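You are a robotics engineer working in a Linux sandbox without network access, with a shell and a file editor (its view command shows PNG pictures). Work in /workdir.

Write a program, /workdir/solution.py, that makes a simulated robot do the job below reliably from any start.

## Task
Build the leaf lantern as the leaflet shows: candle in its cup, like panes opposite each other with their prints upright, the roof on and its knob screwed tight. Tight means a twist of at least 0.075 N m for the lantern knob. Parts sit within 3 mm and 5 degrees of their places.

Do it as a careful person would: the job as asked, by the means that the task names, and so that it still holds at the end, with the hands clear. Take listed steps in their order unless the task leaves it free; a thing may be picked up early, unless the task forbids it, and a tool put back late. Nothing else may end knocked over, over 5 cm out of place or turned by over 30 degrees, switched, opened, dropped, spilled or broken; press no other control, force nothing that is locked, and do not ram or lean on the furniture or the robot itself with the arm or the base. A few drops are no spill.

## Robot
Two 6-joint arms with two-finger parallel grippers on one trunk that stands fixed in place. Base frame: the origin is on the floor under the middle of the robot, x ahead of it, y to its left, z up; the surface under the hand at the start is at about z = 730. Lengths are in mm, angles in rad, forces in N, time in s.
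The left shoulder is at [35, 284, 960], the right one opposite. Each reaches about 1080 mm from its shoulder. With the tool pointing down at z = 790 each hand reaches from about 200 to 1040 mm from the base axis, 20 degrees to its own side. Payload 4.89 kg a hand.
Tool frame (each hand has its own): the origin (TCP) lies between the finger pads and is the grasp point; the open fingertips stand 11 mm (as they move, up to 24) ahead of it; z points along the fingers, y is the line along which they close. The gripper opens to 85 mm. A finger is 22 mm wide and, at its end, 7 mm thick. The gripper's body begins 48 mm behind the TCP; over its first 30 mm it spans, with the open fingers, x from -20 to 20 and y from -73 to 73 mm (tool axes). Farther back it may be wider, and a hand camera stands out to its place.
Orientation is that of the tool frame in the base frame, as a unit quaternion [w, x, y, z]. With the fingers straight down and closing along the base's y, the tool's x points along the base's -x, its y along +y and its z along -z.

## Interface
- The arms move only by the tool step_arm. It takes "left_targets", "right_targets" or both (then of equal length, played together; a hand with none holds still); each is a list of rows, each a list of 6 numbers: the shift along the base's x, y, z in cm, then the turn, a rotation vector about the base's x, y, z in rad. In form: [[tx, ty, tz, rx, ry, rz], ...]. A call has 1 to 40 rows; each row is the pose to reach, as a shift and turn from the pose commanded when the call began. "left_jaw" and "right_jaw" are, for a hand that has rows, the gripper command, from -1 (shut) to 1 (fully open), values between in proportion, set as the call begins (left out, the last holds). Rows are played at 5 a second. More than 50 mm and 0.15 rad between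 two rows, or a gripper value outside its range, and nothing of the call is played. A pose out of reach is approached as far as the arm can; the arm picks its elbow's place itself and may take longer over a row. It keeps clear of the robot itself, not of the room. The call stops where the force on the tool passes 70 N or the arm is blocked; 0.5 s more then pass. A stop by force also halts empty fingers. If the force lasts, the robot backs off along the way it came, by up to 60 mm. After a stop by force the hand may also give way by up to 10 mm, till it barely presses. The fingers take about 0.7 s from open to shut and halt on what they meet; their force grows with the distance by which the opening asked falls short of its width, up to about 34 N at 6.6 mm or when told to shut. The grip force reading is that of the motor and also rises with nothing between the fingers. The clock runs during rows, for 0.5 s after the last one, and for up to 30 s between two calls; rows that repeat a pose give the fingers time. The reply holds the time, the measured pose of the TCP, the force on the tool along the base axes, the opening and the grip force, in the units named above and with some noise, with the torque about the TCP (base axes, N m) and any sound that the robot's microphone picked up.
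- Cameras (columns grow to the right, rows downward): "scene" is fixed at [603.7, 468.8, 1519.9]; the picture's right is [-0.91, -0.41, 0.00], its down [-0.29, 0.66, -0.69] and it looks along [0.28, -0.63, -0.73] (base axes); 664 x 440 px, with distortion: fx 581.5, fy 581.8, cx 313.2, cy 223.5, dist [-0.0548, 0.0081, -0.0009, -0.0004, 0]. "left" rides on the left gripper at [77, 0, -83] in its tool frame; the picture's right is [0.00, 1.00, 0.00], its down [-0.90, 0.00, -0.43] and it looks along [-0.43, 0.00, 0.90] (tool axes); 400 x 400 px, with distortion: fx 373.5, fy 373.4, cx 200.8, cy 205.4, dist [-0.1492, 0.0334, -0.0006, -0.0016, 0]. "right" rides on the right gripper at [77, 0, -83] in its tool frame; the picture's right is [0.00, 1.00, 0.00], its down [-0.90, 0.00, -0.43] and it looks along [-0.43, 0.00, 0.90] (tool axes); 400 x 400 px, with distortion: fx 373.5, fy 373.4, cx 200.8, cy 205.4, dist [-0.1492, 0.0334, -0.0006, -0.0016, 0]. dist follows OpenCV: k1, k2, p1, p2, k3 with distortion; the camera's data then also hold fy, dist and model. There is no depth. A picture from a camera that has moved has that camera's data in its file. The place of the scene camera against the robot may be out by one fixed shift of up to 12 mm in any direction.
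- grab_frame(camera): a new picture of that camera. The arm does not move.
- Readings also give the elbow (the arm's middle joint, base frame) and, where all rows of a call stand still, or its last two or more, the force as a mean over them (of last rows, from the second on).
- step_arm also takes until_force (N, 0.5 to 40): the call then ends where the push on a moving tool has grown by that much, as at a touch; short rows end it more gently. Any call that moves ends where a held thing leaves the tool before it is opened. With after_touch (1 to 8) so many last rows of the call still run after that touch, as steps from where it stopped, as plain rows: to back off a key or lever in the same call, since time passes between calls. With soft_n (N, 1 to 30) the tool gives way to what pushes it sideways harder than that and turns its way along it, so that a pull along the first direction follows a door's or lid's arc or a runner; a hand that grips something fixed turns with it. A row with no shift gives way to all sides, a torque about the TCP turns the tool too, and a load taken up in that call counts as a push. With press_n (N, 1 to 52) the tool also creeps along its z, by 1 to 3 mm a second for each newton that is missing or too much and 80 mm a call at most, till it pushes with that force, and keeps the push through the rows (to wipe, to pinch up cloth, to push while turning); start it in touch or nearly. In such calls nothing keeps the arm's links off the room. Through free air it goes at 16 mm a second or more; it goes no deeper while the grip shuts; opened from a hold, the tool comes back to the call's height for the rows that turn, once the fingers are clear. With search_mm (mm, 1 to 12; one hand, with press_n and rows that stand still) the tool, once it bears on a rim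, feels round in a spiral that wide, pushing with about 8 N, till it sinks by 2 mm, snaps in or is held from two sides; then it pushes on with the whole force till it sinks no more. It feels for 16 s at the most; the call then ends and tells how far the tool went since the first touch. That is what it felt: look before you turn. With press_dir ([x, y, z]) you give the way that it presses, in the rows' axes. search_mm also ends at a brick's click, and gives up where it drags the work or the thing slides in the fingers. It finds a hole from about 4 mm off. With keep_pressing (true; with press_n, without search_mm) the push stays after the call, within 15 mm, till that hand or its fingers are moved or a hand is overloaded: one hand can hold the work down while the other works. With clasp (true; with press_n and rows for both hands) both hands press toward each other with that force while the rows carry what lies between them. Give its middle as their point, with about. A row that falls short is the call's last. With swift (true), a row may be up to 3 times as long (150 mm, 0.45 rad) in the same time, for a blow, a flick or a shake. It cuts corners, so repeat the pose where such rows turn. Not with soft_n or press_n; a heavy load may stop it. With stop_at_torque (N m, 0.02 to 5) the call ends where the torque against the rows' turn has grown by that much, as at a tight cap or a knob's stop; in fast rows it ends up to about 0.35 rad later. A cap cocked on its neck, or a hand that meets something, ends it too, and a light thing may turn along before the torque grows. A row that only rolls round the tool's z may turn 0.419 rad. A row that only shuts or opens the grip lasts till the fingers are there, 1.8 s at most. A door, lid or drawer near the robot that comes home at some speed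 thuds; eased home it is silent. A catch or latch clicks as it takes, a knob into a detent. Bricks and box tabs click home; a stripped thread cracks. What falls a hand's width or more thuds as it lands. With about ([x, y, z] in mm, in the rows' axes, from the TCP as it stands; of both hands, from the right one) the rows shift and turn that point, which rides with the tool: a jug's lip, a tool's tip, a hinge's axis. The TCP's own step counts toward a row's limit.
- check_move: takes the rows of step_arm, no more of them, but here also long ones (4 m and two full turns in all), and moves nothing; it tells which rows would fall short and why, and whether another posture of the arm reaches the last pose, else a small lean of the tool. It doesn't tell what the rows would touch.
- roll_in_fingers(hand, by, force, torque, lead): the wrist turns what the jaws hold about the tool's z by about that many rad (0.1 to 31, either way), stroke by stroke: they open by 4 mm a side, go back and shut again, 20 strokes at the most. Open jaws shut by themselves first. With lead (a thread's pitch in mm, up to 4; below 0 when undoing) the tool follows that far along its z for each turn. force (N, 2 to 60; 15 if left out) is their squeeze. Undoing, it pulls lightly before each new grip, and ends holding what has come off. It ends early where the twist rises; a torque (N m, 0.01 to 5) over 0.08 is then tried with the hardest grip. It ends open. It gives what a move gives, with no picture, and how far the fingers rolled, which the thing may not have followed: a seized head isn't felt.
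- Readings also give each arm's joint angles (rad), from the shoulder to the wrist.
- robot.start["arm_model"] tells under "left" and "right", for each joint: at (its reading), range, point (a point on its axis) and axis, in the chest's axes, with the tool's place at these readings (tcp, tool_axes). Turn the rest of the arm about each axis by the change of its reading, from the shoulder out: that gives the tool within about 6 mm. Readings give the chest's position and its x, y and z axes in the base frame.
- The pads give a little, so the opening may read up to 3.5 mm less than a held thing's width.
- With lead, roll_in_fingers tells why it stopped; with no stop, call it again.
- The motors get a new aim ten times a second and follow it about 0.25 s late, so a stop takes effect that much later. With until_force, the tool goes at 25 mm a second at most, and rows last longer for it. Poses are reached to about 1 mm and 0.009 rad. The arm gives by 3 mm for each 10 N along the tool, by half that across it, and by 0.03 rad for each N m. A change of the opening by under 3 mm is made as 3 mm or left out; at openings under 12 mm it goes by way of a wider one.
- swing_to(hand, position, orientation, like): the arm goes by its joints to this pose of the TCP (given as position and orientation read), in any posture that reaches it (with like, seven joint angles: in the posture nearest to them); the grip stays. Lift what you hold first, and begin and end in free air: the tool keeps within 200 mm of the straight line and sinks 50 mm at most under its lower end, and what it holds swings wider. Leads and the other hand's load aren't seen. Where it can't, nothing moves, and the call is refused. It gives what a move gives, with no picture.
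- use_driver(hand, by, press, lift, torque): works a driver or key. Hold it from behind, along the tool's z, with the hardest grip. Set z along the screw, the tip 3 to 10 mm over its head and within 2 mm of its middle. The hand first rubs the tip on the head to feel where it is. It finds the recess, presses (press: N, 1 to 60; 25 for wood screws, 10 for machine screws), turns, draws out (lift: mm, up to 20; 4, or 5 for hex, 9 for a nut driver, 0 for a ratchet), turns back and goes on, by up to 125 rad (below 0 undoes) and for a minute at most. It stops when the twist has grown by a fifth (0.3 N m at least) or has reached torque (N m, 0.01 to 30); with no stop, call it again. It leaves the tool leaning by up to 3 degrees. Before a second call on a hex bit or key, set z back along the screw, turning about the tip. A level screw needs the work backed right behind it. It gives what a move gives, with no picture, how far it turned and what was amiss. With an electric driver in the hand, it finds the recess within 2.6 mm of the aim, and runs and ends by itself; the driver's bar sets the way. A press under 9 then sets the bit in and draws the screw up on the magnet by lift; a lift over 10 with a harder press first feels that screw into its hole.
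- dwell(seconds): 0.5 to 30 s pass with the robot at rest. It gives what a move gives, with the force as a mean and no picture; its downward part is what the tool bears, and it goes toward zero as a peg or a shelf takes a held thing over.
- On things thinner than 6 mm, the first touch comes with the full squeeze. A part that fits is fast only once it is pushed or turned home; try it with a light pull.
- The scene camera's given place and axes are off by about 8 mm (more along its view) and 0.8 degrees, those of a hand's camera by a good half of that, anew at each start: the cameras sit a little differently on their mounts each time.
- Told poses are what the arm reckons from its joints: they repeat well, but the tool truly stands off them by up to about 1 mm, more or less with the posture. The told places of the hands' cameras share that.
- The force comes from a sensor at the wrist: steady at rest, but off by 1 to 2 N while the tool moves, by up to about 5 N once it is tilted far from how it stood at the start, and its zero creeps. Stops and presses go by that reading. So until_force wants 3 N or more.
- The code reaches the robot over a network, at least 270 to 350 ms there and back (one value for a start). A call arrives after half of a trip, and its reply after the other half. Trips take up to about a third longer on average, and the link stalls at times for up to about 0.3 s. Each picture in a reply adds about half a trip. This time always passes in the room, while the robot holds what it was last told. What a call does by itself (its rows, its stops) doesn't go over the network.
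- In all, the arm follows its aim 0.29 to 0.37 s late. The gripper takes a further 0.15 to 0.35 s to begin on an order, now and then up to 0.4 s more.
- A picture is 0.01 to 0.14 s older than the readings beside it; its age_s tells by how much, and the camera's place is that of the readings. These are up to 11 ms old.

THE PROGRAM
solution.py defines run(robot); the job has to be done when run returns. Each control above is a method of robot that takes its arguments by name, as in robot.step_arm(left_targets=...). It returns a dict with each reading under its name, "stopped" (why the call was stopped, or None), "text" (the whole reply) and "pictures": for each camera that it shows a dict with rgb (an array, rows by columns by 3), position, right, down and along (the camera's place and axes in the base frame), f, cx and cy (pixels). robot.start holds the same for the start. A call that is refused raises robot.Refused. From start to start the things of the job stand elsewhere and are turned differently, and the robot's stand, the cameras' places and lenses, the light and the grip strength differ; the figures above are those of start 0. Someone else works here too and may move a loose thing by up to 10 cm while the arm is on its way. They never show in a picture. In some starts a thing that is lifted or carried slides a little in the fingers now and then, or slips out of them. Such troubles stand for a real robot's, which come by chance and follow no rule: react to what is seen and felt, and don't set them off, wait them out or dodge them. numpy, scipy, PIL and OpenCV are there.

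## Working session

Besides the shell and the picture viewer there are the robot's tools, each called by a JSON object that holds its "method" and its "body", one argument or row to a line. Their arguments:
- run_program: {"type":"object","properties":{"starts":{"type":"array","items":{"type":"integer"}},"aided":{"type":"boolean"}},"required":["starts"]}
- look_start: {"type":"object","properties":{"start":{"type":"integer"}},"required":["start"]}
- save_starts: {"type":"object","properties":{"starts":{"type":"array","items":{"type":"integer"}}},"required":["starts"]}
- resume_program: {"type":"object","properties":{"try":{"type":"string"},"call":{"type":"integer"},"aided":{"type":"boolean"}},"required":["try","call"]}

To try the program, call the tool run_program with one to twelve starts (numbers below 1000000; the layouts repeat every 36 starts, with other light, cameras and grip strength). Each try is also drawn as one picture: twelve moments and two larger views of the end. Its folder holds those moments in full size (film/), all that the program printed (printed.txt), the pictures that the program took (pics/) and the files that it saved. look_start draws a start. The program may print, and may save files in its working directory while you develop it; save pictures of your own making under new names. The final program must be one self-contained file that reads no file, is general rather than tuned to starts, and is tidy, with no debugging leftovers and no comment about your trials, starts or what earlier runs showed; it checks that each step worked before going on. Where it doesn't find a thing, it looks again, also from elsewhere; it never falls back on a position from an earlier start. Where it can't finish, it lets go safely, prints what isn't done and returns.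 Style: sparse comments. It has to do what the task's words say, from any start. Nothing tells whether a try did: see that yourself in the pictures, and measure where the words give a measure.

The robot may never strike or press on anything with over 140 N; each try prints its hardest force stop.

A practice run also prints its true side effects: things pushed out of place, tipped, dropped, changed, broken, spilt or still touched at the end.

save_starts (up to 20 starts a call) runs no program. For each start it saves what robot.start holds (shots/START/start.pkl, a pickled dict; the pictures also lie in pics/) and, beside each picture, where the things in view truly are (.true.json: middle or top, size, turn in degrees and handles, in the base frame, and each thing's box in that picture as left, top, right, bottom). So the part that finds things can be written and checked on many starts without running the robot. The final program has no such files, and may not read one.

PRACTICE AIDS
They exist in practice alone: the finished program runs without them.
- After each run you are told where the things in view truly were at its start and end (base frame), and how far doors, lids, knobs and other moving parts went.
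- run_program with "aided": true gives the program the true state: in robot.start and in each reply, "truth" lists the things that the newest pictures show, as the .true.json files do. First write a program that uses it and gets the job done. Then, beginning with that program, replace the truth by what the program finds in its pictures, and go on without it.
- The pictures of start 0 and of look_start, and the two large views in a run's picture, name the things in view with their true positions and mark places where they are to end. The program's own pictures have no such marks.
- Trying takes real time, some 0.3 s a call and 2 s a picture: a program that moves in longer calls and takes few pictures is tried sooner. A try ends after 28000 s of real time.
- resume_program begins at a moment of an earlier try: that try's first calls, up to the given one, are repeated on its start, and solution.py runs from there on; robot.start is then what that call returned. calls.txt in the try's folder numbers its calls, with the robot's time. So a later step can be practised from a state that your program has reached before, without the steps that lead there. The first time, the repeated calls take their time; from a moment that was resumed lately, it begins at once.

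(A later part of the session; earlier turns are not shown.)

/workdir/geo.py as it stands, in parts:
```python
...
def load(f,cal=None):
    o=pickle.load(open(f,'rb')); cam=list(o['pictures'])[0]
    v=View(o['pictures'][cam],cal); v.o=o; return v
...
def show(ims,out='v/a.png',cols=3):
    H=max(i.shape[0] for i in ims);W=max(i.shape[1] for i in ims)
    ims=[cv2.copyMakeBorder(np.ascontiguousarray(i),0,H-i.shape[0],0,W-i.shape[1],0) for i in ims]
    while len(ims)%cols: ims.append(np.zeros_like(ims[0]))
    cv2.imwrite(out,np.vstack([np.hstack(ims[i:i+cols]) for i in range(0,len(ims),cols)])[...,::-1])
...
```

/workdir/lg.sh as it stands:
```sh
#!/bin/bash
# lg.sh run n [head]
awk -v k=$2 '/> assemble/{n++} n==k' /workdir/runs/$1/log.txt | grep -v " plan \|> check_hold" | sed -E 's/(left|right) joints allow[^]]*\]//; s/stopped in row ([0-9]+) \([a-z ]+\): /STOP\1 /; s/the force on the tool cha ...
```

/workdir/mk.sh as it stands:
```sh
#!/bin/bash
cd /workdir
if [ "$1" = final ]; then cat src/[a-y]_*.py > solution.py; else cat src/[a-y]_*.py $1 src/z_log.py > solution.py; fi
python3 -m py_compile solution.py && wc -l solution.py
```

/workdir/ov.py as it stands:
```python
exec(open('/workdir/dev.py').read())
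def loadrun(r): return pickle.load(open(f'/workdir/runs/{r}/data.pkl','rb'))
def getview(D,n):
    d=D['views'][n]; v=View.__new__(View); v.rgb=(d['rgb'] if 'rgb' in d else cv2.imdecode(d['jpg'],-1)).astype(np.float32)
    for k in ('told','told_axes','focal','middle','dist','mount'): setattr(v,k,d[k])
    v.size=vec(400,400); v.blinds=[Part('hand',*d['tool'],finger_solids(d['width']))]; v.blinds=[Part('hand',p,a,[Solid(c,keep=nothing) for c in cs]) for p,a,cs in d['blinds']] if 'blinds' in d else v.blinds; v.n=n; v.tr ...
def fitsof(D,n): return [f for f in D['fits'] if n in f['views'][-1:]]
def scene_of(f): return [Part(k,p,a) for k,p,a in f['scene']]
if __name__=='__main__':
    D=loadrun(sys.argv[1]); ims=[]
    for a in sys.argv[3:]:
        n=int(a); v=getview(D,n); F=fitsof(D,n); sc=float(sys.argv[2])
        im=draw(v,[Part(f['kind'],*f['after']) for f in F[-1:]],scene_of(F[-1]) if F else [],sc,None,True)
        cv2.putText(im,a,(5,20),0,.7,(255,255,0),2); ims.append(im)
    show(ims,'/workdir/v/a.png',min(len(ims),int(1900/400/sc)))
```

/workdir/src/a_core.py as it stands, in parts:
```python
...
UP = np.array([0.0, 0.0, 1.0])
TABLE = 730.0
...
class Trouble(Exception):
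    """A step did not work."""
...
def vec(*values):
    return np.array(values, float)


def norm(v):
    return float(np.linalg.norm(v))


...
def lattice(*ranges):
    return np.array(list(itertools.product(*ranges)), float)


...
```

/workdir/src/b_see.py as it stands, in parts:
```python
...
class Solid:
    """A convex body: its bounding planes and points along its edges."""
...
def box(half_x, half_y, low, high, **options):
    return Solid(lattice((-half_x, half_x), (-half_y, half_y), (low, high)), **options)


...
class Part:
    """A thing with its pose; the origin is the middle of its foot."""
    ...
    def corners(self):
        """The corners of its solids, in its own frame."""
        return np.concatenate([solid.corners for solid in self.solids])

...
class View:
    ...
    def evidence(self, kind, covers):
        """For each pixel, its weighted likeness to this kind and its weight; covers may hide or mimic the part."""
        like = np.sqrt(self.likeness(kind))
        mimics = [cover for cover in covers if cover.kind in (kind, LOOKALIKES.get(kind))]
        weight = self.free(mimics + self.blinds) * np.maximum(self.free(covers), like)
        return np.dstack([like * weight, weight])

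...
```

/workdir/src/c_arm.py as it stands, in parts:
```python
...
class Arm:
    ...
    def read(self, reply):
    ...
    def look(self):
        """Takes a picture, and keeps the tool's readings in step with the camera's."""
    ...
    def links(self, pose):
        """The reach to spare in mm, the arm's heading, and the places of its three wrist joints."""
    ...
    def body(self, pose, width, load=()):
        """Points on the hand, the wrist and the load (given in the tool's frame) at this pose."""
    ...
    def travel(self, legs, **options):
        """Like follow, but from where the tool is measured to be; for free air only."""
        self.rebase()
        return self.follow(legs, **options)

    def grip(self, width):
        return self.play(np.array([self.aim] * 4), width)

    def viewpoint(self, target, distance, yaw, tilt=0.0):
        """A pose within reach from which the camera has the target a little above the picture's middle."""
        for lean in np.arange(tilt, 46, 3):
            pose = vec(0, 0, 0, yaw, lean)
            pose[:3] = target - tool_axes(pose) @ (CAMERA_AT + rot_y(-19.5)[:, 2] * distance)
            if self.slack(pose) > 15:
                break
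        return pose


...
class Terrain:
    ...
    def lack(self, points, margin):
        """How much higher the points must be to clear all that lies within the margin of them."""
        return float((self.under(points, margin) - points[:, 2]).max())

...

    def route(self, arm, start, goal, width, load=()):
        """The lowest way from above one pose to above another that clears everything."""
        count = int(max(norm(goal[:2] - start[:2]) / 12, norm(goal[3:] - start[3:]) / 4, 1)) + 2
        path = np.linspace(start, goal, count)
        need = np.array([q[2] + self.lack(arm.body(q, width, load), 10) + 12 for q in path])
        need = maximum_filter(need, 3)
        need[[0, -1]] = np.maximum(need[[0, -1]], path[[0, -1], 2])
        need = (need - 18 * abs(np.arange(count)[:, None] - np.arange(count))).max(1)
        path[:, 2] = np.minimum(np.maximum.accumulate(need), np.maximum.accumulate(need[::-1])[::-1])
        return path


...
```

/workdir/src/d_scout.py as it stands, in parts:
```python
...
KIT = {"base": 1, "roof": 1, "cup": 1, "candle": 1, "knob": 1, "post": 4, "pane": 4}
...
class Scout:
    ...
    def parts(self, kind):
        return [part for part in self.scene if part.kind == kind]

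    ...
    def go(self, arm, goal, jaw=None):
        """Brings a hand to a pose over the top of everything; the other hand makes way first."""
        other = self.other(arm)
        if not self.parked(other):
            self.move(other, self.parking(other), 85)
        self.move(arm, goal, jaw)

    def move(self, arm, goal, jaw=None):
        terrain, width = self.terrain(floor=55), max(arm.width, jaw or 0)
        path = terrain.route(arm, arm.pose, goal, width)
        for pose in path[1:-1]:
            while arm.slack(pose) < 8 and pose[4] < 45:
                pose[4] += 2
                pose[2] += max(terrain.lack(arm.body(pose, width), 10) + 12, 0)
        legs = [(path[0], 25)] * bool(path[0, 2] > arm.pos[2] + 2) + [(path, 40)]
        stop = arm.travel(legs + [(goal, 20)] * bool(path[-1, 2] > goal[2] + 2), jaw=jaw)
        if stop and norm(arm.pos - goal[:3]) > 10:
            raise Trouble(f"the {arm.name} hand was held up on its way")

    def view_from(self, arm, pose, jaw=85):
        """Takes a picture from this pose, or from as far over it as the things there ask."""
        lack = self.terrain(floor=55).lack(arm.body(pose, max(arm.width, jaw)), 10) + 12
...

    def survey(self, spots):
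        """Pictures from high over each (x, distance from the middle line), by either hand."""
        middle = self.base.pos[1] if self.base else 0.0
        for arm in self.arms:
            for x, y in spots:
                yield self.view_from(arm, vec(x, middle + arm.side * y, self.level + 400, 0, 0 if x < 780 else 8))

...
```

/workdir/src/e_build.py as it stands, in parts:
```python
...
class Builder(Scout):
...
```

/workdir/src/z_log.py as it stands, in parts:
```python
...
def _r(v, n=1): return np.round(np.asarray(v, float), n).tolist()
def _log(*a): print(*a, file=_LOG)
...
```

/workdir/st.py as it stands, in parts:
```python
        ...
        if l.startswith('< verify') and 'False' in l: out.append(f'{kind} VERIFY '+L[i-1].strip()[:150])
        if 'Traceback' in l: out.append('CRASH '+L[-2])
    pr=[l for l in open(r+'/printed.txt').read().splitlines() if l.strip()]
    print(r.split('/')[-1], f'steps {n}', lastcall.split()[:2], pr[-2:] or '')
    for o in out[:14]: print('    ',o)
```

```bash
cd /workdir && sed -i 's/sh,sl=eval(l\[13:\])\[:2\] if l\[13\]==.\[. else (1,0)/sh,sl,sw=eval(l[13:])/; s/out.append(f.{kind} hold {sh} {sl}.)/out.append(f"{kind} hold {sh} {sl} {sw}")/' st.py && ./st.py 021; ./lg.sh 021_start23 12 60 260 | grep -v err; tail -1 runs/021_start3/log.txt
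```

```text
021_start13 steps 12 ['#255', 't755'] 
021_start23 steps 12 ['#240', 't572'] ['Stopped: the right hand was held up on its way. Not done: 1 knob(s) not placed, knob not tight.']
     5:post hold 0.9 2.5 0.9
     7:pane hold 0.87 2.31 0.87
     12:knob SLIP #226 t532 r n22  [877.2, -41.8, 841.9] stopped in row 6
     12:knob #226 again -> 
021_start3 steps 12 ['#254', 't721'] 
     9:pane #177 berry pane off [-0.7, -0.8, -7.5] tilt 0 mine 0.4 yaw 0.3
     9:pane hold 0.8 6.19 0.82
021_start8 steps 12 ['#254', 't710'] 
     7:pane #141 fern pane off [0.1, 0.1, -22.6] tilt 0 mine 0.1 yaw 0.0
     7:pane hold 0.96 22.24 0.96
     8:pane #159 fern pane off [0.6, 0.5, -15.1] tilt 0 mine 0.2 yaw -0.0
     8:pane hold 0.86 14.71 0.89
> assemble ['knob@[877.6, -43.5, 740.9]']
> pick ['knob@[877.6, -43.5, 740.9]']
  #220 t521 r n14 {'right_jaw': -0.01} [877.4, -43.2, 836.7] F [0.6, -0.4, -0.8] T [0.13, 0.11, 0.01] w 41.8 
  #221 pic right
    fit knob v [221] share 0.88 pos [876.98, -43.06, 740.9] moved [-0.64, 0.44, -0.0] rot [0.0, 0.0, -1.7] yaw -1.7 lean [-0.0, -0.0]
  #222 t526 r n18 {'until_force': 8} [876.9, -42.1, 768.8] F [0.5, 0.0, -1.3] T [0.03, 0.08, 0.01] w 41.8 
  #223 pic right
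    fit knob v [223] share 0.94 pos [877.03, -43.09, 740.9] moved [0.05, -0.03, 0.0] rot [0.0, 0.0, 1.84] yaw 0.1 lean [0.0, -0.0]
  #224 t529 r n4 {'right_jaw': -1.0} [876.9, -42.1, 769.0] F [0.7, -0.1, -1.1] T [0.02, 0.11, 0.02] w 24.5 
  #225 pic right
    TRUE lantern knob off [0.1, -0.1, 0.9] tilt 0 mine 0.1 yaw 1.5
    fit knob v [225] share 0.93 pos [876.75, -42.68, 740.94] moved [-0.06, 0.28, 0.0] rot [-0.0, 0.0, 0.01] yaw -1.5 lean [0.1, -0.1]
< pick ['right', 44.86]
> insert ['right', 44.86]
> carry ['right', [742.19, 24.54, 970.97, 44.85, -0.01]]
  #226 t532 r n22  [877.2, -41.8, 841.9] F [0.7, -0.5, -1.7] T [0.1, 0.13, -0.01] w 0.0 STOP6 the held thing left the tool; the commanded pose is now the measured one
< carry False
< insert False
> put_back ['right', [876.9, -42.95, 769.0, 43.46, -0.03]]
< put_back None
> find_again ['knob@[877.1, -42.4, 813.8]', ['knob@[877.6, -43.5, 740.9]', 'knob@[742.1, 24.8, 908.9]']]
  #227 t536 l n12 {'left_jaw': 1.0} [519.9, 431.0, 1049.8] F [-0.3, 1.0, -0.8] T [-0.08, -0.07, 0.02] w 85.3 
  #228 t540 r n15 {'right_jaw': 1.0} [672.1, -104.3, 1141.0] F [0.1, -1.1, -0.9] T [0.14, 0.16, -0.01] w 85.0 
  #229 pic right
  #230 t543 r n7 {'right_jaw': 1.0} [751.8, -204.7, 1141.4] F [0.6, -1.2, -0.8] T [0.18, 0.07, 0.0] w 85.0 
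  #231 pic right
  #232 t547 r n13 {'right_jaw': 1.0} [520.1, -429.2, 1049.5] F [0.0, -0.8, -1.2] T [0.07, 0.04, 0.01] w 85.0 
  #233 t551 l n13 {'left_jaw': 1.0} [671.7, 155.5, 1140.7] F [-0.2, 0.9, -0.1] T [-0.2, 0.04, 0.0] w 85.3 
  #234 pic left
  #235 t554 l n7 {'left_jaw': 1.0} [752.6, 255.1, 1141.0] F [0.2, 1.0, -0.6] T [-0.07, 0.0, 0.02] w 85.3 
  #236 pic left
> follow ['base@[742.1, 24.8, 740.9]', ['.', '.', '.', '.']]
    fit base v [229, 231, 234, 236] share 0.93 pos [742.36, 24.61, 740.9] moved [0.28, -0.18, -0.0] rot [-0.0, 0.0, 0.18] yaw 0.0 lean [0.0, 0.0]
< follow False
    fit knob v [229, 231, 234, 236] share 1.00 pos [879.78, -44.31, 741.72] moved [2.16, -0.82, 0.82] rot [2.79, -2.94, 0.0] yaw -0.1 lean [-2.9, -2.8]
    fit knob v [229, 231, 234, 236] share 0.15 pos [743.91, 24.82, 908.72] moved [1.83, 0.03, -0.18] rot [0.6, -0.23, -0.0] yaw -0.1 lean [-0.2, -0.6]
> examine ['knob', [877.62, -43.49, 754.1], ['knob@[877.6, -43.5, 740.9]', 'knob@[742.1, 24.8, 908.9]'], ['roof@[742.1, 24.8, 850.9]', 'cup@[742.1, 24.8, 766.9]', 'candle@[742.1, 24.8, 773.9]', 'post@[693.8, -23.3, 748.9]', 'post@[694.0, 73.1, 748.9]', 'post@[
  #237 t561 l n12 {'left_jaw': 1.0} [520.0, 430.8, 1049.1] F [-0.5, 1.0, -0.7] T [0.04, 0.03, 0.01] w 85.3 
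  #238 t565 r n20 {'right_jaw': 1.0} [812.2, 34.6, 930.0] F [1.8, -1.6, -1.4] T [0.08, 0.2, -0.11] w 85.0 right hand out of reach, approached as far as the arm can: row 16 (row 16: joint 3 at its end (1 is at the shoulder); short by 10.0 mm and 0.035 rad)
  #239 t570 r n19  [520.2, -429.1, 1049.8] F [0.3, -1.1, -0.7] T [0.21, 0.15, 0.0] w 85.0 
  #240 t572 l n4  [520.1, 430.3, 1050.0] F [-0.2, 1.0, -1.0] T [-0.16, -0.07, -0.01] w 85.3 
MEM 308 cpu 37
MEM 307 cpu 35
```

```bash
cd /workdir && python3 - <<'E'
s=open('src/c_arm.py').read()
s=s.replace('''        for lean in np.arange(tilt, 46, 3):
            pose = vec(0, 0, 0, yaw, lean)
''','''        for share, lean in itertools.product((1, 0.7, 0.4, 0), np.arange(tilt, 46, 3)):
            pose = vec(0, 0, 0, share * yaw, lean)
''')
s=s.replace('''    def route(self, arm''','''    def within_reach(self, arm, pose, width):
        """The pose, raised over what is there and drawn in till the arm reaches it."""
        pose, inward = pose.copy(), (arm.shoulder - pose[:3])[:2]
        for _ in range(30):
            pose[2] += max(self.lack(arm.body(pose, width), 10) + 12, 0)
            if arm.links(pose)[0] > 8:
                break
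            pose[:2] += 6 * inward / norm(inward)
        return pose

    def route(self, arm''')
open('src/c_arm.py','w').write(s)
s=open('src/d_scout.py').read()
a=s.index("    def move(self"); b=s.index("    def survey(self")
s=s[:a]+'''    def move(self, arm, goal, jaw=None):
        terrain, width = self.terrain(floor=55), max(arm.width, jaw or 0)
        goal = terrain.within_reach(arm, goal, width)
        path = np.array([terrain.within_reach(arm, pose, width) for pose in terrain.route(arm, arm.pose, goal, width)])
        legs = [(path[0], 25)] * bool(path[0, 2] > arm.pos[2] + 2) + [(path, 40)]
        stop = arm.travel(legs + [(goal, 20)] * bool(norm(path[-1] - goal) > 2), jaw=jaw)
        if stop and norm(arm.pos - goal[:3]) > 25:
            raise Trouble(f"the {arm.name} hand was held up on its way")

    def view_from(self, arm, pose, jaw=85):
        self.go(arm, pose, jaw)
        return arm.look()

'''+s[b:]
s=s.replace('''"""Brings a hand to a pose over the top of everything; the other hand makes way first."""''','''"""Brings a hand to a pose, or as near as is safe, over the top of everything; the other makes way first."""''')
open('src/d_scout.py','w').write(s)
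E
cat > src/dev_drop.py <<'E'

# ---- dev: deliberate drops to practise the recovery
_rng = np.random.default_rng()
_DROPS = {'cup': 1, 'candle': 1, 'post': 2, 'pane': 0, 'roof': 1, 'knob': 1}
_carry, _play0, _assemble = Builder.carry, Arm.play, Builder.assemble
def _carry2(s, arm, goal):
    k = arm.load.kind
    if _DROPS[k] and norm(goal[:2] - arm.pos[:2]) > 40 and arm.load not in _dropped:
        _DROPS[k] -= 1; _dropped.append(arm.load); arm.drop = _rng.uniform(0.2, 0.7 if k == 'knob' else 1.0)
    return _carry(s, arm, goal)
_dropped = []
def _play1(s, poses, jaw=None, **o):
    f = getattr(s, 'drop', None)
    if not f: return _play0(s, poses, jaw, **o)
    s.drop = None
    _play0(s, poses[:max(int(f * len(poses)), 2)])
    _log('DROP', s.load.kind, round(f, 2), _r(s.load.pos))
    s.grip(s.width + 12); s.grip(0)
    return 'dropped'
def _assemble2(s, part):
    try: _assemble(s, part)
    except Trouble as e:
        _log('TROUBLE', e); print('TROUBLE', e); s.watching = True
        if part.kind in ('roof', 'knob') or len([p for p in s.spots if p not in s.placed and p.kind == 'post']) and part is list(s.spots)[5]: raise
    if part is list(s.spots)[5] and any(p not in s.placed for p in list(s.spots)[2:6]): raise Trouble('posts missing')
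Builder.carry, Arm.play, Builder.assemble = _carry2, _play1, _assemble2
E
sed -i "s/        if 'Traceback' in l/        if l.startswith('DROP') or l.startswith('TROUBLE') or l.startswith('< examine'): out.append(f'{kind} {lastcall.split()[0]} '+l[:90])\n        if 'Traceback' in l/; s/out\[:14\]/out[:30]/" st.py; sed -i "/again -> /d" st.py; ./mk.sh src/dev_drop.py
```

```text
1355 solution.py
```

{"method": "run_program", "body": {
  "starts": [0,2,4,5,11,13],
  "aided": true
}}

```text
start 0: the program ran to its end; ended at 1083 s after 363 calls; force stops 0; side effects: none; picture: runs/022_start0/film.png
truly, at the start (base frame, mm): lantern cup middle [877.0, 3.0, 751.0], turned -90.0 degrees; battery candle middle [877.0, -75.0, 772.0], turned -90.0 degrees; grooved post middle [752.0, -210.0, 796.0], turned -90.0 degrees; grooved post middle [752.0, -270.0, 796.0], turned -90.0 degrees; grooved post middle [812.0, -210.0, 796.0], turned -90.0 degrees; grooved post middle [812.0, -270.0, 796.0], turned -90.0 degrees; fern pane middle [738.0, 110.0, 785.0], turned -90.0 degrees; fern pane middle [902.0, 110.0, 785.0], turned -90.0 degrees; berry pane middle [790.0, 110.0, 785.0], turned -90.0 degrees; berry pane middle [846.0, 110.0, 785.0], turned -90.0 degrees; lantern roof middle [852.0, -390.0, 772.0], turned -90.0 degrees; lantern knob middle [877.0, -143.0, 755.0], turned -90.0 degrees; slate lantern base middle [742.0, -75.0, 757.0], turned -90.0 degrees; lantern board middle [812.0, -75.0, 744.0], turned -90.0 degrees
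truly, at the end (base frame, mm): lantern cup middle [742.0, -75.0, 777.0], turned -89.0 degrees; battery candle middle [742.0, -75.0, 805.0], turned -77.0 degrees; grooved post middle [778.0, -197.0, 768.0], turned -105.0 degrees; grooved post middle [790.0, -27.0, 804.0], turned -90.0 degrees; grooved post middle [694.0, -123.0, 804.0], turned -90.0 degrees; grooved post middle [694.0, -27.0, 804.0], turned -90.0 degrees; fern pane middle [739.0, 110.0, 785.0], turned -90.0 degrees; fern pane middle [902.0, 110.0, 785.0], turned -90.0 degrees; berry pane middle [790.0, 110.0, 785.0], turned -90.0 degrees; berry pane middle [846.0, 110.0, 785.0], turned -90.0 degrees; lantern roof middle [852.0, -390.0, 772.0], turned -90.0 degrees; lantern knob middle [877.0, -143.0, 755.0], turned -90.0 degrees
TROUBLE no hand can get at the post as it lies
Stopped: posts missing. Not done: 1 roof(s) not placed, 1 knob(s) not placed, 1 post(s) not placed, 4 pane(s) not placed, knob not tight.

start 2: the program ran to its end; ended at 1373 s after 452 calls; force stops 0; side effects: none; picture: runs/022_start2/film.png
truly, at the start (base frame, mm): lantern cup middle [877.0, 153.0, 751.0], turned -90.0 degrees; battery candle middle [877.0, 75.0, 772.0], turned -90.0 degrees; grooved post middle [752.0, -60.0, 796.0], turned -90.0 degrees; grooved post middle [752.0, -120.0, 796.0], turned -90.0 degrees; grooved post middle [812.0, -60.0, 796.0], turned -90.0 degrees; grooved post middle [812.0, -120.0, 796.0], turned -90.0 degrees; fern pane middle [738.0, 260.0, 785.0], turned -90.0 degrees; fern pane middle [902.0, 260.0, 785.0], turned -90.0 degrees; berry pane middle [790.0, 260.0, 785.0], turned -90.0 degrees; berry pane middle [846.0, 260.0, 785.0], turned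 -90.0 degrees; lantern roof middle [852.0, -240.0, 772.0], turned -90.0 degrees; lantern knob middle [877.0, 7.0, 755.0], turned -90.0 degrees; slate lantern base middle [742.0, 75.0, 757.0], turned -90.0 degrees; lantern board middle [812.0, 75.0, 744.0], turned -90.0 degrees
truly, at the end (base frame, mm): grooved post middle [790.0, 27.0, 804.0], turned -89.0 degrees; grooved post middle [790.0, 123.0, 804.0], turned -90.0 degrees; grooved post middle [694.0, 27.0, 804.0], turned -90.0 degrees; grooved post middle [694.0, 123.0, 804.0], turned -89.0 degrees; fern pane middle [694.0, 75.0, 811.0], turned -90.0 degrees; berry pane middle [742.0, 27.0, 811.0], turned 0.0 degrees; berry pane middle [742.0, 123.0, 811.0], turned 0.0 degrees; lantern roof middle [742.0, 75.0, 882.0], turned -90.0 degrees; lantern knob middle [742.0, 75.0, 917.0], turned -69.0 degrees

start 4: the program ran to its end; ended at 561 s after 198 calls; force stops 0; side effects: none; picture: runs/022_start4/film.png
truly, at the start (base frame, mm): lantern cup middle [877.0, 53.0, 751.0], turned -90.0 degrees; battery candle middle [877.0, -25.0, 772.0], turned -90.0 degrees; grooved post middle [752.0, -160.0, 796.0], turned -90.0 degrees; grooved post middle [752.0, -220.0, 796.0], turned -90.0 degrees; grooved post middle [812.0, -160.0, 796.0], turned -90.0 degrees; grooved post middle [812.0, -220.0, 796.0], turned -90.0 degrees; fern pane middle [738.0, 160.0, 785.0], turned -90.0 degrees; fern pane middle [902.0, 160.0, 785.0], turned -90.0 degrees; berry pane middle [790.0, 160.0, 785.0], turned -90.0 degrees; berry pane middle [846.0, 160.0, 785.0], turned -90.0 degrees; lantern roof middle [852.0, -340.0, 772.0], turned -90.0 degrees; lantern knob middle [877.0, -93.0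, 755.0], turned -90.0 degrees; slate lantern base middle [742.0, -25.0, 757.0], turned -90.0 degrees; lantern board middle [812.0, -25.0, 744.0], turned -90.0 degrees
truly, at the end (base frame, mm): lantern cup middle [743.0, -25.0, 777.0], turned -90.0 degrees; battery candle middle [743.0, -25.0, 805.0], turned -89.0 degrees; grooved post middle [790.0, -73.0, 804.0], turned -90.0 degrees; grooved post middle [773.0, -161.0, 768.0], turned 10.0 degrees; grooved post middle [694.0, -73.0, 804.0], turned -90.0 degrees; grooved post middle [694.0, 23.0, 804.0], turned -90.0 degrees; fern pane middle [739.0, 160.0, 785.0], turned -90.0 degrees; fern pane middle [902.0, 160.0, 785.0], turned -90.0 degrees; berry pane middle [790.0, 160.0, 785.0], turned -90.0 degrees; berry pane middle [846.0, 160.0, 785.0], turned -90.0 degrees; lantern roof middle [852.0, -340.0, 772.0], turned -90.0 degrees; lantern knob middle [877.0, -93.0, 755.0], turned -90.0 degrees; bud posy middle [752.0, 658.0, 806.0], turned -90.0 degrees
TROUBLE no hand can get at the post as it lies
Stopped: posts missing. Not done: 1 roof(s) not placed, 1 knob(s) not placed, 1 post(s) not placed, 4 pane(s) not placed, knob not tight.

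start 5: the program ran to its end; ended at 1231 s after 413 calls; force stops 0; side effects: none; picture: runs/022_start5/film.png
truly, at the start (base frame, mm): lantern cup middle [877.0, 103.0, 751.0], turned -90.0 degrees; battery candle middle [877.0, 25.0, 772.0], turned -90.0 degrees; grooved post middle [752.0, -110.0, 796.0], turned -90.0 degrees; grooved post middle [752.0, -170.0, 796.0], turned -90.0 degrees; grooved post middle [812.0, -110.0, 796.0], turned -90.0 degrees; grooved post middle [812.0, -170.0, 796.0], turned -90.0 degrees; fern pane middle [738.0, 210.0, 785.0], turned -90.0 degrees; fern pane middle [902.0, 210.0, 785.0], turned -90.0 degrees; berry pane middle [790.0, 210.0, 785.0], turned -90.0 degrees; berry pane middle [846.0, 210.0, 785.0], turned -90.0 degrees; lantern roof middle [852.0, -290.0, 772.0], turned -90.0 degrees; lantern knob middle [877.0, -43.0, 755.0], turned -90.0 degrees; slate lantern base middle [742.0, 25.0, 757.0], turned -90.0 degrees; lantern board middle [812.0, 25.0, 744.0], turned -90.0 degrees
truly, at the end (base frame, mm): grooved post middle [790.0, -23.0, 804.0], turned -90.0 degrees; grooved post middle [790.0, 73.0, 804.0], turned -90.0 degrees; grooved post middle [694.0, -23.0, 804.0], turned -90.0 degrees; grooved post middle [694.0, 73.0, 804.0], turned -90.0 degrees; fern pane middle [694.0, 25.0, 811.0], turned -90.0 degrees; berry pane middle [741.0, -23.0, 811.0], turned 0.0 degrees; berry pane middle [743.0, 73.0, 811.0], turned 0.0 degrees; lantern roof middle [742.0, 25.0, 882.0], turned -90.0 degrees; lantern knob middle [742.0, 25.0, 917.0], turned -90.0 degrees; bud posy middle [752.0, 708.0, 806.0], turned -90.0 degrees

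start 11: the program ran to its end; ended at 565 s after 201 calls; force stops 0; side effects: none; picture: runs/022_start11/film.png
truly, at the start (base frame, mm): lantern cup middle [927.0, 153.0, 751.0], turned -90.0 degrees; battery candle middle [927.0, 75.0, 772.0], turned -90.0 degrees; grooved post middle [802.0, -60.0, 796.0], turned -90.0 degrees; grooved post middle [802.0, -120.0, 796.0], turned -90.0 degrees; grooved post middle [862.0, -60.0, 796.0], turned -90.0 degrees; grooved post middle [862.0, -120.0, 796.0], turned -90.0 degrees; fern pane middle [788.0, 260.0, 785.0], turned -90.0 degrees; fern pane middle [952.0, 260.0, 785.0], turned -90.0 degrees; berry pane middle [840.0, 260.0, 785.0], turned -90.0 degrees; berry pane middle [896.0, 260.0, 785.0], turned -90.0 degrees; lantern roof middle [902.0, -240.0, 772.0], turned -90.0 degrees; lantern knob middle [927.0, 7.0, 755.0], turned -90.0 degrees; slate lantern base middle [792.0, 75.0, 757.0], turned -90.0 degrees; lantern board middle [862.0, 75.0, 744.0], turned -90.0 degrees
truly, at the end (base frame, mm): lantern cup middle [792.0, 75.0, 777.0], turned -90.0 degrees; battery candle middle [793.0, 74.0, 805.0], turned -92.0 degrees; grooved post middle [836.0, -56.0, 771.0], turned 177.0 degrees; grooved post middle [816.0, -48.0, 768.0], turned -146.0 degrees; grooved post middle [744.0, 123.0, 804.0], turned -90.0 degrees; grooved post middle [744.0, 27.0, 804.0], turned -90.0 degrees; fern pane middle [789.0, 260.0, 785.0], turned -90.0 degrees; fern pane middle [952.0, 260.0, 785.0], turned -90.0 degrees; berry pane middle [840.0, 260.0, 785.0], turned -90.0 degrees; berry pane middle [896.0, 260.0, 785.0], turned -90.0 degrees; lantern roof middle [902.0, -240.0, 772.0],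 turned -90.0 degrees; lantern knob middle [927.0, 7.0, 755.0], turned -90.0 degrees
TROUBLE no hand can get at the post as it lies
TROUBLE no hand can get at the post as it lies
Stopped: posts missing. Not done: 1 roof(s) not placed, 1 knob(s) not placed, 2 post(s) not placed, 4 pane(s) not placed, knob not tight.

start 13: the program ran to its end; ended at 1028 s after 348 calls; force stops 0; side effects: none; picture: runs/022_start13/film.png
truly, at the start (base frame, mm): lantern cup middle [927.0, 103.0, 751.0], turned -90.0 degrees; battery candle middle [927.0, 25.0, 772.0], turned -90.0 degrees; grooved post middle [802.0, -110.0, 796.0], turned -90.0 degrees; grooved post middle [802.0, -170.0, 796.0], turned -90.0 degrees; grooved post middle [862.0, -110.0, 796.0], turned -90.0 degrees; grooved post middle [862.0, -170.0, 796.0], turned -90.0 degrees; fern pane middle [788.0, 210.0, 785.0], turned -90.0 degrees; fern pane middle [952.0, 210.0, 785.0], turned -90.0 degrees; berry pane middle [840.0, 210.0, 785.0], turned -90.0 degrees; berry pane middle [896.0, 210.0, 785.0], turned -90.0 degrees; lantern roof middle [902.0, -290.0, 772.0], turned -90.0 degrees; lantern knob middle [927.0, -43.0, 755.0], turned -90.0 degrees
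truly, at the end (base frame, mm): lantern cup middle [792.0, 25.0, 777.0], turned -89.0 degrees; battery candle middle [936.0, 73.0, 761.0], turned -10.0 degrees; grooved post middle [840.0, 73.0, 804.0], turned -91.0 degrees; grooved post middle [840.0, -23.0, 804.0], turned -90.0 degrees; grooved post middle [744.0, 73.0, 804.0], turned -90.0 degrees; grooved post middle [744.0, -23.0, 804.0], turned -90.0 degrees; fern pane middle [744.0, 25.0, 811.0], turned -90.0 degrees; fern pane middle [840.0, 26.0, 811.0], turned -90.0 degrees; berry pane middle [793.0, -23.0, 811.0], turned -1.0 degrees; berry pane middle [792.0, 73.0, 811.0], turned 0.0 degrees; lantern roof middle [788.0, -145.0, 783.0], turned 87.0 degrees; lantern knob middle [927.0, -43.0, 755.0], turned -90.0 degrees
TROUBLE no hand can get at the candle as it lies
TROUBLE no hand can get at the roof as it lies
Stopped: no hand can get at the roof as it lies. Not done: 1 roof(s) not placed, 1 candle(s) not placed, 1 knob(s) not placed, knob not tight.
```

```bash
cd /workdir && ./st.py 022 | cut -c1-170
```

```text
022_start0 steps 6 ['#363', 't1083'] ['TROUBLE no hand can get at the post as it lies', 'Stopped: posts missing. Not done: 1 roof(s) not placed, 1 knob(s) not placed, 1 p
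     1:cup #42 DROP cup 0.37 [877.8, 3.3, 799.8]
     1:cup #61 < examine cup@[877.1, 4.0, 740.3]
     1:cup #69 lantern cup off [-0.1, 0.3, 0.5] tilt 0 mine 1.9 yaw 1.0
     1:cup #71 lantern cup off [-0.5, -0.3, -0.1] tilt 2 mine 0.1 yaw 1.1
     1:cup #75 lantern cup off [-0.8, 0.3, 0.5] tilt 2 mine 0.3 yaw 1.1
     1:cup tries2
     2:candle #89 DROP candle 0.5 [828.9, -76.0, 800.3]
     2:candle #108 < examine None
     2:candle #117 < examine None
     2:candle #126 < examine None
     2:candle #148 < examine None
     2:candle #157 < examine None
     2:candle #166 < examine None
     2:candle #184 < examine candle@[843.1, -70.2, 745.8]lean23
     2:candle #205 < examine candle@[843.2, -73.0, 742.0]lean20
     2:candle #213 battery candle off [-1.6, -0.3, 1.6] tilt 0 mine 19.8 yaw 6.2
     2:candle #215 battery candle off [-0.9, -0.4, 1.2] tilt 19 mine 0.3 yaw 5.7
     2:candle hold 0.55 31.99 0.57
     2:candle VERIFY fit candle v [219, 221, 222] share 0.56 pos [745.18, -75.27, 778.74] moved [2.4, -0.33, 5.57] rot [2.04, 0.61, 0.13] yaw 0.1 lean [0.6, -2.0]
     2:candle #239 < examine candle@[731.0, -70.7, 788.6]lean59
     2:candle #249 battery candle off [-1.0, -1.1, 1.1] tilt 2 mine 0.5 yaw -16.9
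     3:post #263 DROP post 0.9 [791.4, -26.0, 795.7]
     3:post #282 < examine post@[791.0, -26.2, 748.2]
     4:post #291 DROP post 0.64 [782.1, -145.6, 799.8]
     4:post #311 < examine None
     4:post #320 < examine None
     4:post #329 < examine post@[839.4, -281.6, 753.6]lean97
     4:post #329 TROUBLE no hand can get at the post as it lies
022_start11 steps 6 ['#201', 't565'] ['TROUBLE no hand can get at the post as it lies', 'Stopped: posts missing. Not done: 1 roof(s) not placed, 1 knob(s) not placed, 2 p
     1:cup #46 DROP cup 0.27 [926.1, 154.1, 782.4]
     1:cup #65 < examine cup@[926.1, 153.8, 739.9]
     2:candle #89 DROP candle 0.71 [791.1, 75.5, 816.5]
     2:candle #109 < examine candle@[791.2, 74.2, 773.7]
     3:post #118 DROP post 0.6 [820.9, 9.1, 851.5]
     3:post #138 < examine post@[775.7, -77.0, 748.0]lean89
     3:post #138 TROUBLE no hand can get at the post as it lies
     4:post #147 DROP post 0.61 [828.5, 5.3, 799.7]
     4:post #167 < examine post@[827.7, -110.5, 779.1]lean95
     4:post #167 TROUBLE no hand can get at the post as it lies
     5:post hold 0.87 1.91 0.93
022_start13 steps 11 ['#348', 't1028'] ['TROUBLE no hand can get at the roof as it lies', 'Stopped: no hand can get at the roof as it lies. Not done: 1 roof(s) not placed
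     1:cup #47 DROP cup 0.98 [792.1, 26.1, 802.8]
     1:cup #67 < examine cup@[792.1, 25.4, 766.7]
     2:candle #76 DROP candle 0.44 [927.4, 27.4, 801.2]
     2:candle #95 < examine candle@[929.7, 42.8, 761.5]lean91
     2:candle #95 TROUBLE no hand can get at the candle as it lies
     3:post #104 DROP post 0.56 [820.2, -24.2, 808.4]
     3:post #124 < examine post@[819.6, -24.4, 767.1]
     4:post #149 DROP post 0.56 [818.4, -106.7, 801.9]
     4:post #169 < examine post@[818.3, -106.8, 759.1]
     9:pane VERIFY fit pane v [268, 270, 271] share 0.89 pos [791.09, -23.79, 770.19] moved [-0.78, -1.66, 2.82] rot [-1.28, -1.18, 0.03] yaw 0.2 lean [-1.2, 1.3]
     9:pane #288 < examine None
     9:pane #297 < examine pane@[791.9, -22.9, 767.3]
     11:roof #325 DROP roof 0.72 [815.1, -41.7, 889.2]
     11:roof #345 < examine roof@[763.0, -143.2, 801.4]lean125
     11:roof #345 TROUBLE no hand can get at the roof as it lies
022_start2 steps 12 ['#452', 't1372'] 
     1:cup #46 DROP cup 0.79 [740.7, 75.7, 802.3]
     1:cup #66 < examine cup@[740.8, 75.5, 766.4]
     2:candle #75 DROP candle 0.27 [875.8, 75.9, 764.8]
     2:candle #100 < examine candle@[876.8, 77.9, 740.6]
     3:post #126 DROP post 0.82 [786.9, 105.1, 811.4]
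     3:post #145 < examine post@[787.1, 104.4, 766.5]
     3:post hold 0.67 0.0 0.83
     4:post #170 DROP post 0.97 [789.5, 27.5, 796.8]
     4:post #190 < examine post@[789.3, 27.4, 748.5]
     5:post #200 grooved post off [1.3, -0.5, -4.0] tilt 1 mine 0.4 yaw 0.3
     5:post hold 0.88 3.85 0.9
     9:pane VERIFY fit pane v [274, 276, 277] share 0.97 pos [740.32, 25.45, 769.09] moved [-0.95, -2.03, 2.47] rot [-1.15, -1.42, -0.35] yaw -0.4 lean [-1.4, 1.2]
     9:pane #295 < examine pane@[741.3, 24.9, 767.1]
     11:roof SLIP #323 t850 r n12  [849.9, -231.6, 860.4] stopped in row 7
     11:roof #323 DROP roof 0.46 [849.0, -231.2, 800.7]
     11:roof #343 < examine roof@[850.6, -241.0, 741.3]
     11:roof SLIP #352 t954 r n28  [849.4, -233.5, 862.9] stopped in row 8
     11:roof #370 < examine roof@[850.4, -241.0, 741.3]
     12:knob #395 DROP knob 0.38 [876.3, 8.8, 843.6]
     12:knob #415 < examine knob@[876.0, 8.7, 740.7]
     12:knob #423 lantern knob off [-0.3, -0.8, 1.1] tilt 0 mine 1.6 yaw 31.3
     12:knob #425 lantern knob off [0.0, -1.0, 0.9] tilt 2 mine 0.4 yaw 32.0
022_start4 steps 6 ['#198', 't561'] ['TROUBLE no hand can get at the post as it lies', 'Stopped: posts missing. Not done: 1 roof(s) not placed, 1 knob(s) not placed, 1 po
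     1:cup #42 DROP cup 0.3 [876.5, 52.9, 801.6]
     1:cup #61 < examine cup@[876.2, 52.1, 741.5]
     2:candle #86 DROP candle 0.88 [741.2, -25.5, 818.0]
     2:candle #106 < examine candle@[742.1, -25.6, 774.7]
     3:post #115 DROP post 0.62 [769.9, -99.6, 838.1]
     3:post #135 < examine post@[821.7, -211.0, 753.1]lean91
     3:post #135 TROUBLE no hand can get at the post as it lies
     4:post #144 DROP post 0.86 [789.0, -73.7, 798.4]
     4:post #164 < examine post@[789.4, -73.0, 749.5]
     5:post hold 0.85 2.47 0.92
022_start5 steps 12 ['#413', 't1231'] 
     1:cup #46 DROP cup 0.46 [856.7, 92.0, 799.8]
     1:cup #65 < examine cup@[856.4, 91.6, 740.1]
     2:candle #89 DROP candle 0.36 [876.8, 25.3, 800.3]
     2:candle #108 < examine candle@[877.4, 25.2, 739.8]
     3:post #133 DROP post 0.81 [787.3, 54.1, 809.0]
     3:post #152 < examine post@[787.5, 54.0, 765.9]
     4:post #177 DROP post 0.45 [751.4, -110.3, 800.0]
     4:post #197 < examine post@[751.8, -110.2, 740.0]
     11:roof #325 DROP roof 0.93 [742.1, 24.9, 888.1]
     11:roof #345 < examine roof@[742.2, 25.0, 851.0]
     12:knob #355 DROP knob 0.26 [877.0, -42.7, 784.1]
     12:knob #375 < examine knob@[876.9, -42.6, 740.3]
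```

```bash
cd /workdir && cat > ex.py <<'E'
exec(open('/workdir/ov.py').read().split("if __name__")[0])
# ex.py run:lastcall ... -> the four close views of each examine
def lastviews(D,n,k=4): return [getview(D,m) for m in sorted(m for m in D['views'] if m<=n)[-k:]]
if __name__=='__main__':
    ims=[]
    for a in sys.argv[1:]:
        r,n=a.split(':'); D=loadrun(r)
        for v in lastviews(D,int(n)):
            im=v.rgb.astype(np.uint8)[20:320,50:350].copy(); cv2.putText(im,f'{r[4:]} {v.n}',(3,14),0,.45,(255,255,0),1); ims.append(im)
    show(ims,'/workdir/v/a.png',4)
E
python3 ex.py 022_start0:108 022_start0:311 022_start11:138 022_start13:95 022_start13:345
```

```text
(no output)
```

View /workdir/v/a.png

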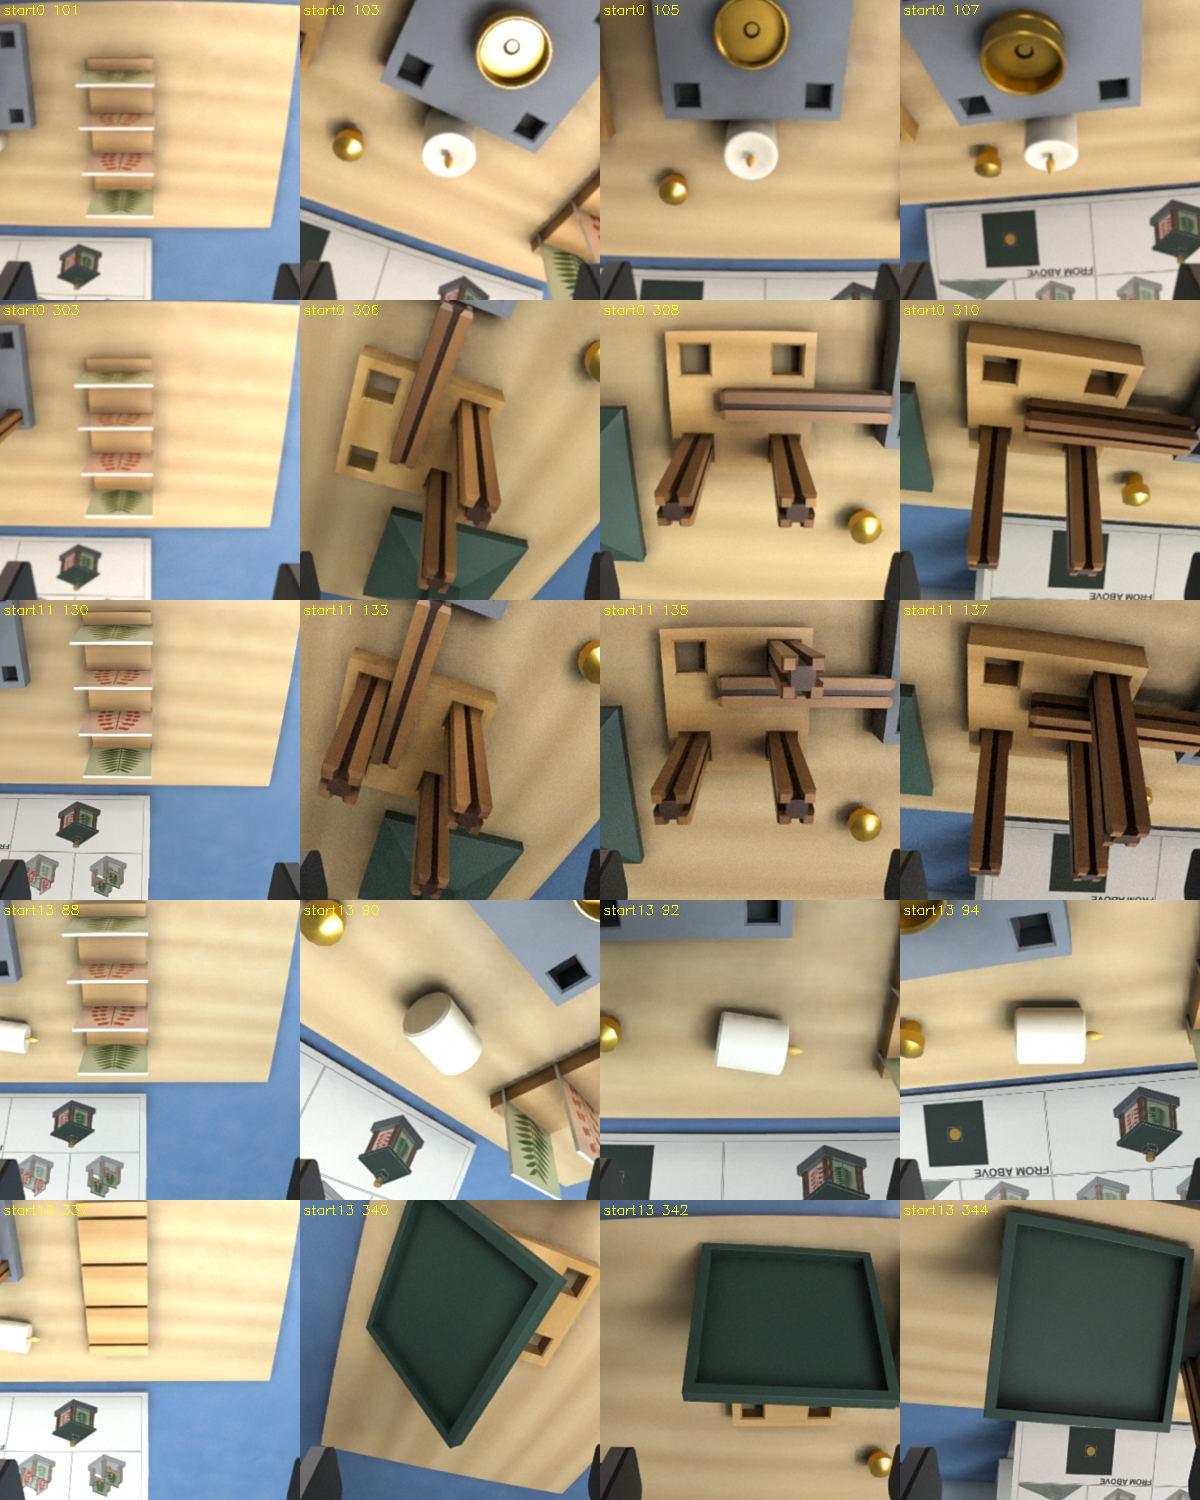

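```bash
cd /workdir && cat > cases.py <<'E'
exec(open('/workdir/ov.py').read().split("if __name__")[0])
import re
class Rb: start=pickle.load(open('/workdir/shots/3/start.pkl','rb'))
def parse_part(s):
    k,r=s.split('@'); return Part(k,eval(r.split('lean')[0]))
def cases(pat,kinds=None):
    for r in sorted(glob.glob(f'/workdir/runs/{pat}*')):
        L=open(r+'/log.txt').read().splitlines(); D=None
        for i,l in enumerate(L):
            if l.startswith('> find_again'): lost=parse_part(eval(l[13:])[0]); first=True; far=[]
            if 'first' in dir() and first and ' pic ' in l: far.append(int(l.split()[0][1:]))
            if l.startswith('> examine'):
                kind,spot,gs=eval(l[10:])[:3]
                if kinds and kind not in kinds: continue
                D=D or loadrun(r.split('/')[-1])
                ns=[int(m.split()[0][1:]) for m in L[i:i+40] if ' pic ' in m][:4]
                F=[f for f in D['fits'] if f['views']==ns]
                if not F: continue
                b=Builder(Rb); b.scene=scene_of(F[0]); b.base=b.parts('base')[0]; b.level=b.base.pos[2]; bx,by=b.base.pos[:2]
                slab=Solid(lattice((bx-90,bx+230),(by-410,by+410),(-11,0)),keep=nothing)
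                b.board=np.float32(slab.corners[[0,2,6,4],None,:2])
                b.fixtures=[Part('board',b.level*UP,solids=[slab])]+[Part("leaflet", (bx+230 + 20 * step + 100, 0, TABLE),solids=[box(100, 800, 0, 43 * step, keep=nothing)]) for step in range(1, 8)]
                views=[getview(D,n) for n in ns]
                guesses=[Part(kind,*f['before']) for f in D['fits'] if f['views']==far[-4:] and f['kind']==kind][-2:] if first else guesses
                T=[t for t in (views[1].truth or []) if kind in t['name'] and all(norm(t['centre']-p.middle)>6 for p in b.parts(kind))]
                yield dict(name=f"{r.split('/')[-1][0:3]}_{r.split('start')[-1]}:{ns[-1]}",b=b,kind=kind,spot=np.array(spot),guesses=guesses,views=views,truth=T[0] if T else None,lost=lost,first=first,far=[getview(D,n) for n in far[-4:]])
                first=False
E
cat > /tmp/c1.py <<'E'
exec(open('/workdir/cases.py').read())
for c in cases('022'):
    t=c['truth']
    print(c['name'],c['kind'],'first' if c['first'] else '     ','spot',c['spot'].round(),t and (t['centre'],t['tilt']),len(c['guesses']))
E
python3 /tmp/c1.py
```

```text
022_0:62 cup first spot [878.   4. 750.] ([877.0, 4.0, 751.0], 0) 2
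022_0:109 candle first spot [826. -72. 788.] ([828.0, -76.0, 772.0], 0) 2
022_0:118 candle       spot [ 973. -231.  812.] ([828.0, -76.0, 772.0], 0) 2
022_0:127 candle       spot [1078.  129.  860.] ([828.0, -76.0, 772.0], 0) 2
022_0:149 candle       spot [826. -72. 788.] ([828.0, -76.0, 772.0], 0) 2
022_0:158 candle       spot [ 973. -231.  812.] ([828.0, -76.0, 772.0], 0) 2
022_0:167 candle       spot [742. -72. 764.] ([828.0, -76.0, 772.0], 0) 2
022_0:185 candle       spot [826. -72. 788.] ([828.0, -76.0, 772.0], 0) 2
022_0:206 candle first spot [826. -72. 788.] ([828.0, -76.0, 772.0], 0) 2
022_0:240 candle first spot [748. -72. 806.] ([756.0, -80.0, 805.0], 59) 2
022_0:283 post first spot [791. -27. 803.] ([790.0, -27.0, 804.0], 0) 2
022_0:312 post first spot [ 808. -231.  764.] ([778.0, -197.0, 768.0], 90) 2
022_0:321 post       spot [787.  93. 776.] ([778.0, -197.0, 768.0], 90) 2
022_0:330 post       spot [ 808. -288.  758.] ([778.0, -197.0, 768.0], 90) 2
022_11:66 cup first spot [926. 153. 751.] ([927.0, 154.0, 751.0], 0) 2
022_11:110 candle first spot [791.  75. 805.] ([793.0, 74.0, 805.0], 0) 2
022_11:139 post first spot [862. -81. 758.] ([822.0, -47.0, 768.0], 90) 2
022_11:168 post first spot [ 826. -108.  776.] ([835.0, -56.0, 771.0], 90) 2
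022_13:68 cup first spot [792.  26. 778.] ([792.0, 25.0, 777.0], 0) 2
022_13:96 candle first spot [928.  69. 776.] ([936.0, 73.0, 761.0], 90) 2
022_13:125 post first spot [820. -27. 812.] ([820.0, -25.0, 822.0], 0) 2
022_13:170 post first spot [ 811. -114.  788.] ([818.0, -108.0, 814.0], 0) 2
022_13:289 pane first spot [839. 211. 785.] ([793.0, -23.0, 811.0], 0) 2
022_13:298 pane       spot [792. -22. 811.] ([793.0, -23.0, 811.0], 0) 2
022_13:346 roof first spot [ 787. -165.  800.] ([788.0, -145.0, 783.0], 125) 2
022_2:67 cup first spot [741.  75. 777.] ([742.0, 75.0, 777.0], 0) 2
022_2:101 candle first spot [876.  76. 772.] ([877.0, 77.0, 772.0], 0) 2
022_2:146 post first spot [787. 108. 794.] ([788.0, 104.0, 822.0], 0) 2
022_2:191 post first spot [789.  27. 804.] ([790.0, 27.0, 804.0], 0) 2
022_2:296 pane first spot [741.  27. 810.] ([742.0, 27.0, 811.0], 0) 2
022_2:344 roof first spot [ 851. -240.  772.] ([851.0, -242.0, 772.0], 0) 2
022_2:371 roof first spot [ 851. -241.  772.] ([851.0, -241.0, 772.0], 0) 2
022_2:416 knob first spot [876.   8. 754.] ([877.0, 8.0, 755.0], 0) 2
022_4:62 cup first spot [877.  53. 752.] ([877.0, 53.0, 751.0], 0) 2
022_4:107 candle first spot [741. -26. 806.] ([743.0, -25.0, 805.0], 0) 2
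022_4:136 post first spot [ 811. -183.  758.] ([773.0, -161.0, 768.0], 90) 2
022_4:165 post first spot [790. -74. 805.] ([790.0, -73.0, 804.0], 0) 2
022_5:66 cup first spot [859.  93. 740.] ([857.0, 92.0, 751.0], 0) 2
022_5:109 candle first spot [877.  25. 772.] ([877.0, 25.0, 772.0], 0) 2
022_5:153 post first spot [787.  57. 794.] ([787.0, 54.0, 822.0], 0) 2
022_5:198 post first spot [ 752. -110.  795.] ([752.0, -110.0, 796.0], 0) 2
022_5:346 roof first spot [742.  25. 881.] ([742.0, 25.0, 882.0], 0) 2
022_5:376 knob first spot [878. -43. 753.] ([876.0, -43.0, 755.0], 0) 2
```

```bash
cd /workdir && cat > /tmp/c2.py <<'E'
exec(open('/workdir/cases.py').read())
ims=[]
for c in cases('022'):
    if c['name'] in sys.argv[1:]:
        b=c['b']; covers=[o for o in b.scene if o.kind in KIT and o is not b.base]
        for v in [c['far'][0]]+c['views'][1:3]:
            e=v.evidence(c['kind'],covers)
            ims.append(cv2.resize(v.rgb.astype(np.uint8),(300,300)))
            ims.append(cv2.resize(np.uint8(np.dstack([e[...,0],e[...,0],(1-e[...,1])*.6+e[...,0]*.4])*255),(300,300)))
show(ims,'/workdir/v/a.png',6)
E
python3 /tmp/c2.py 022_0:109 022_0:312 022_11:139 022_13:170
```

```text
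(no output)
```

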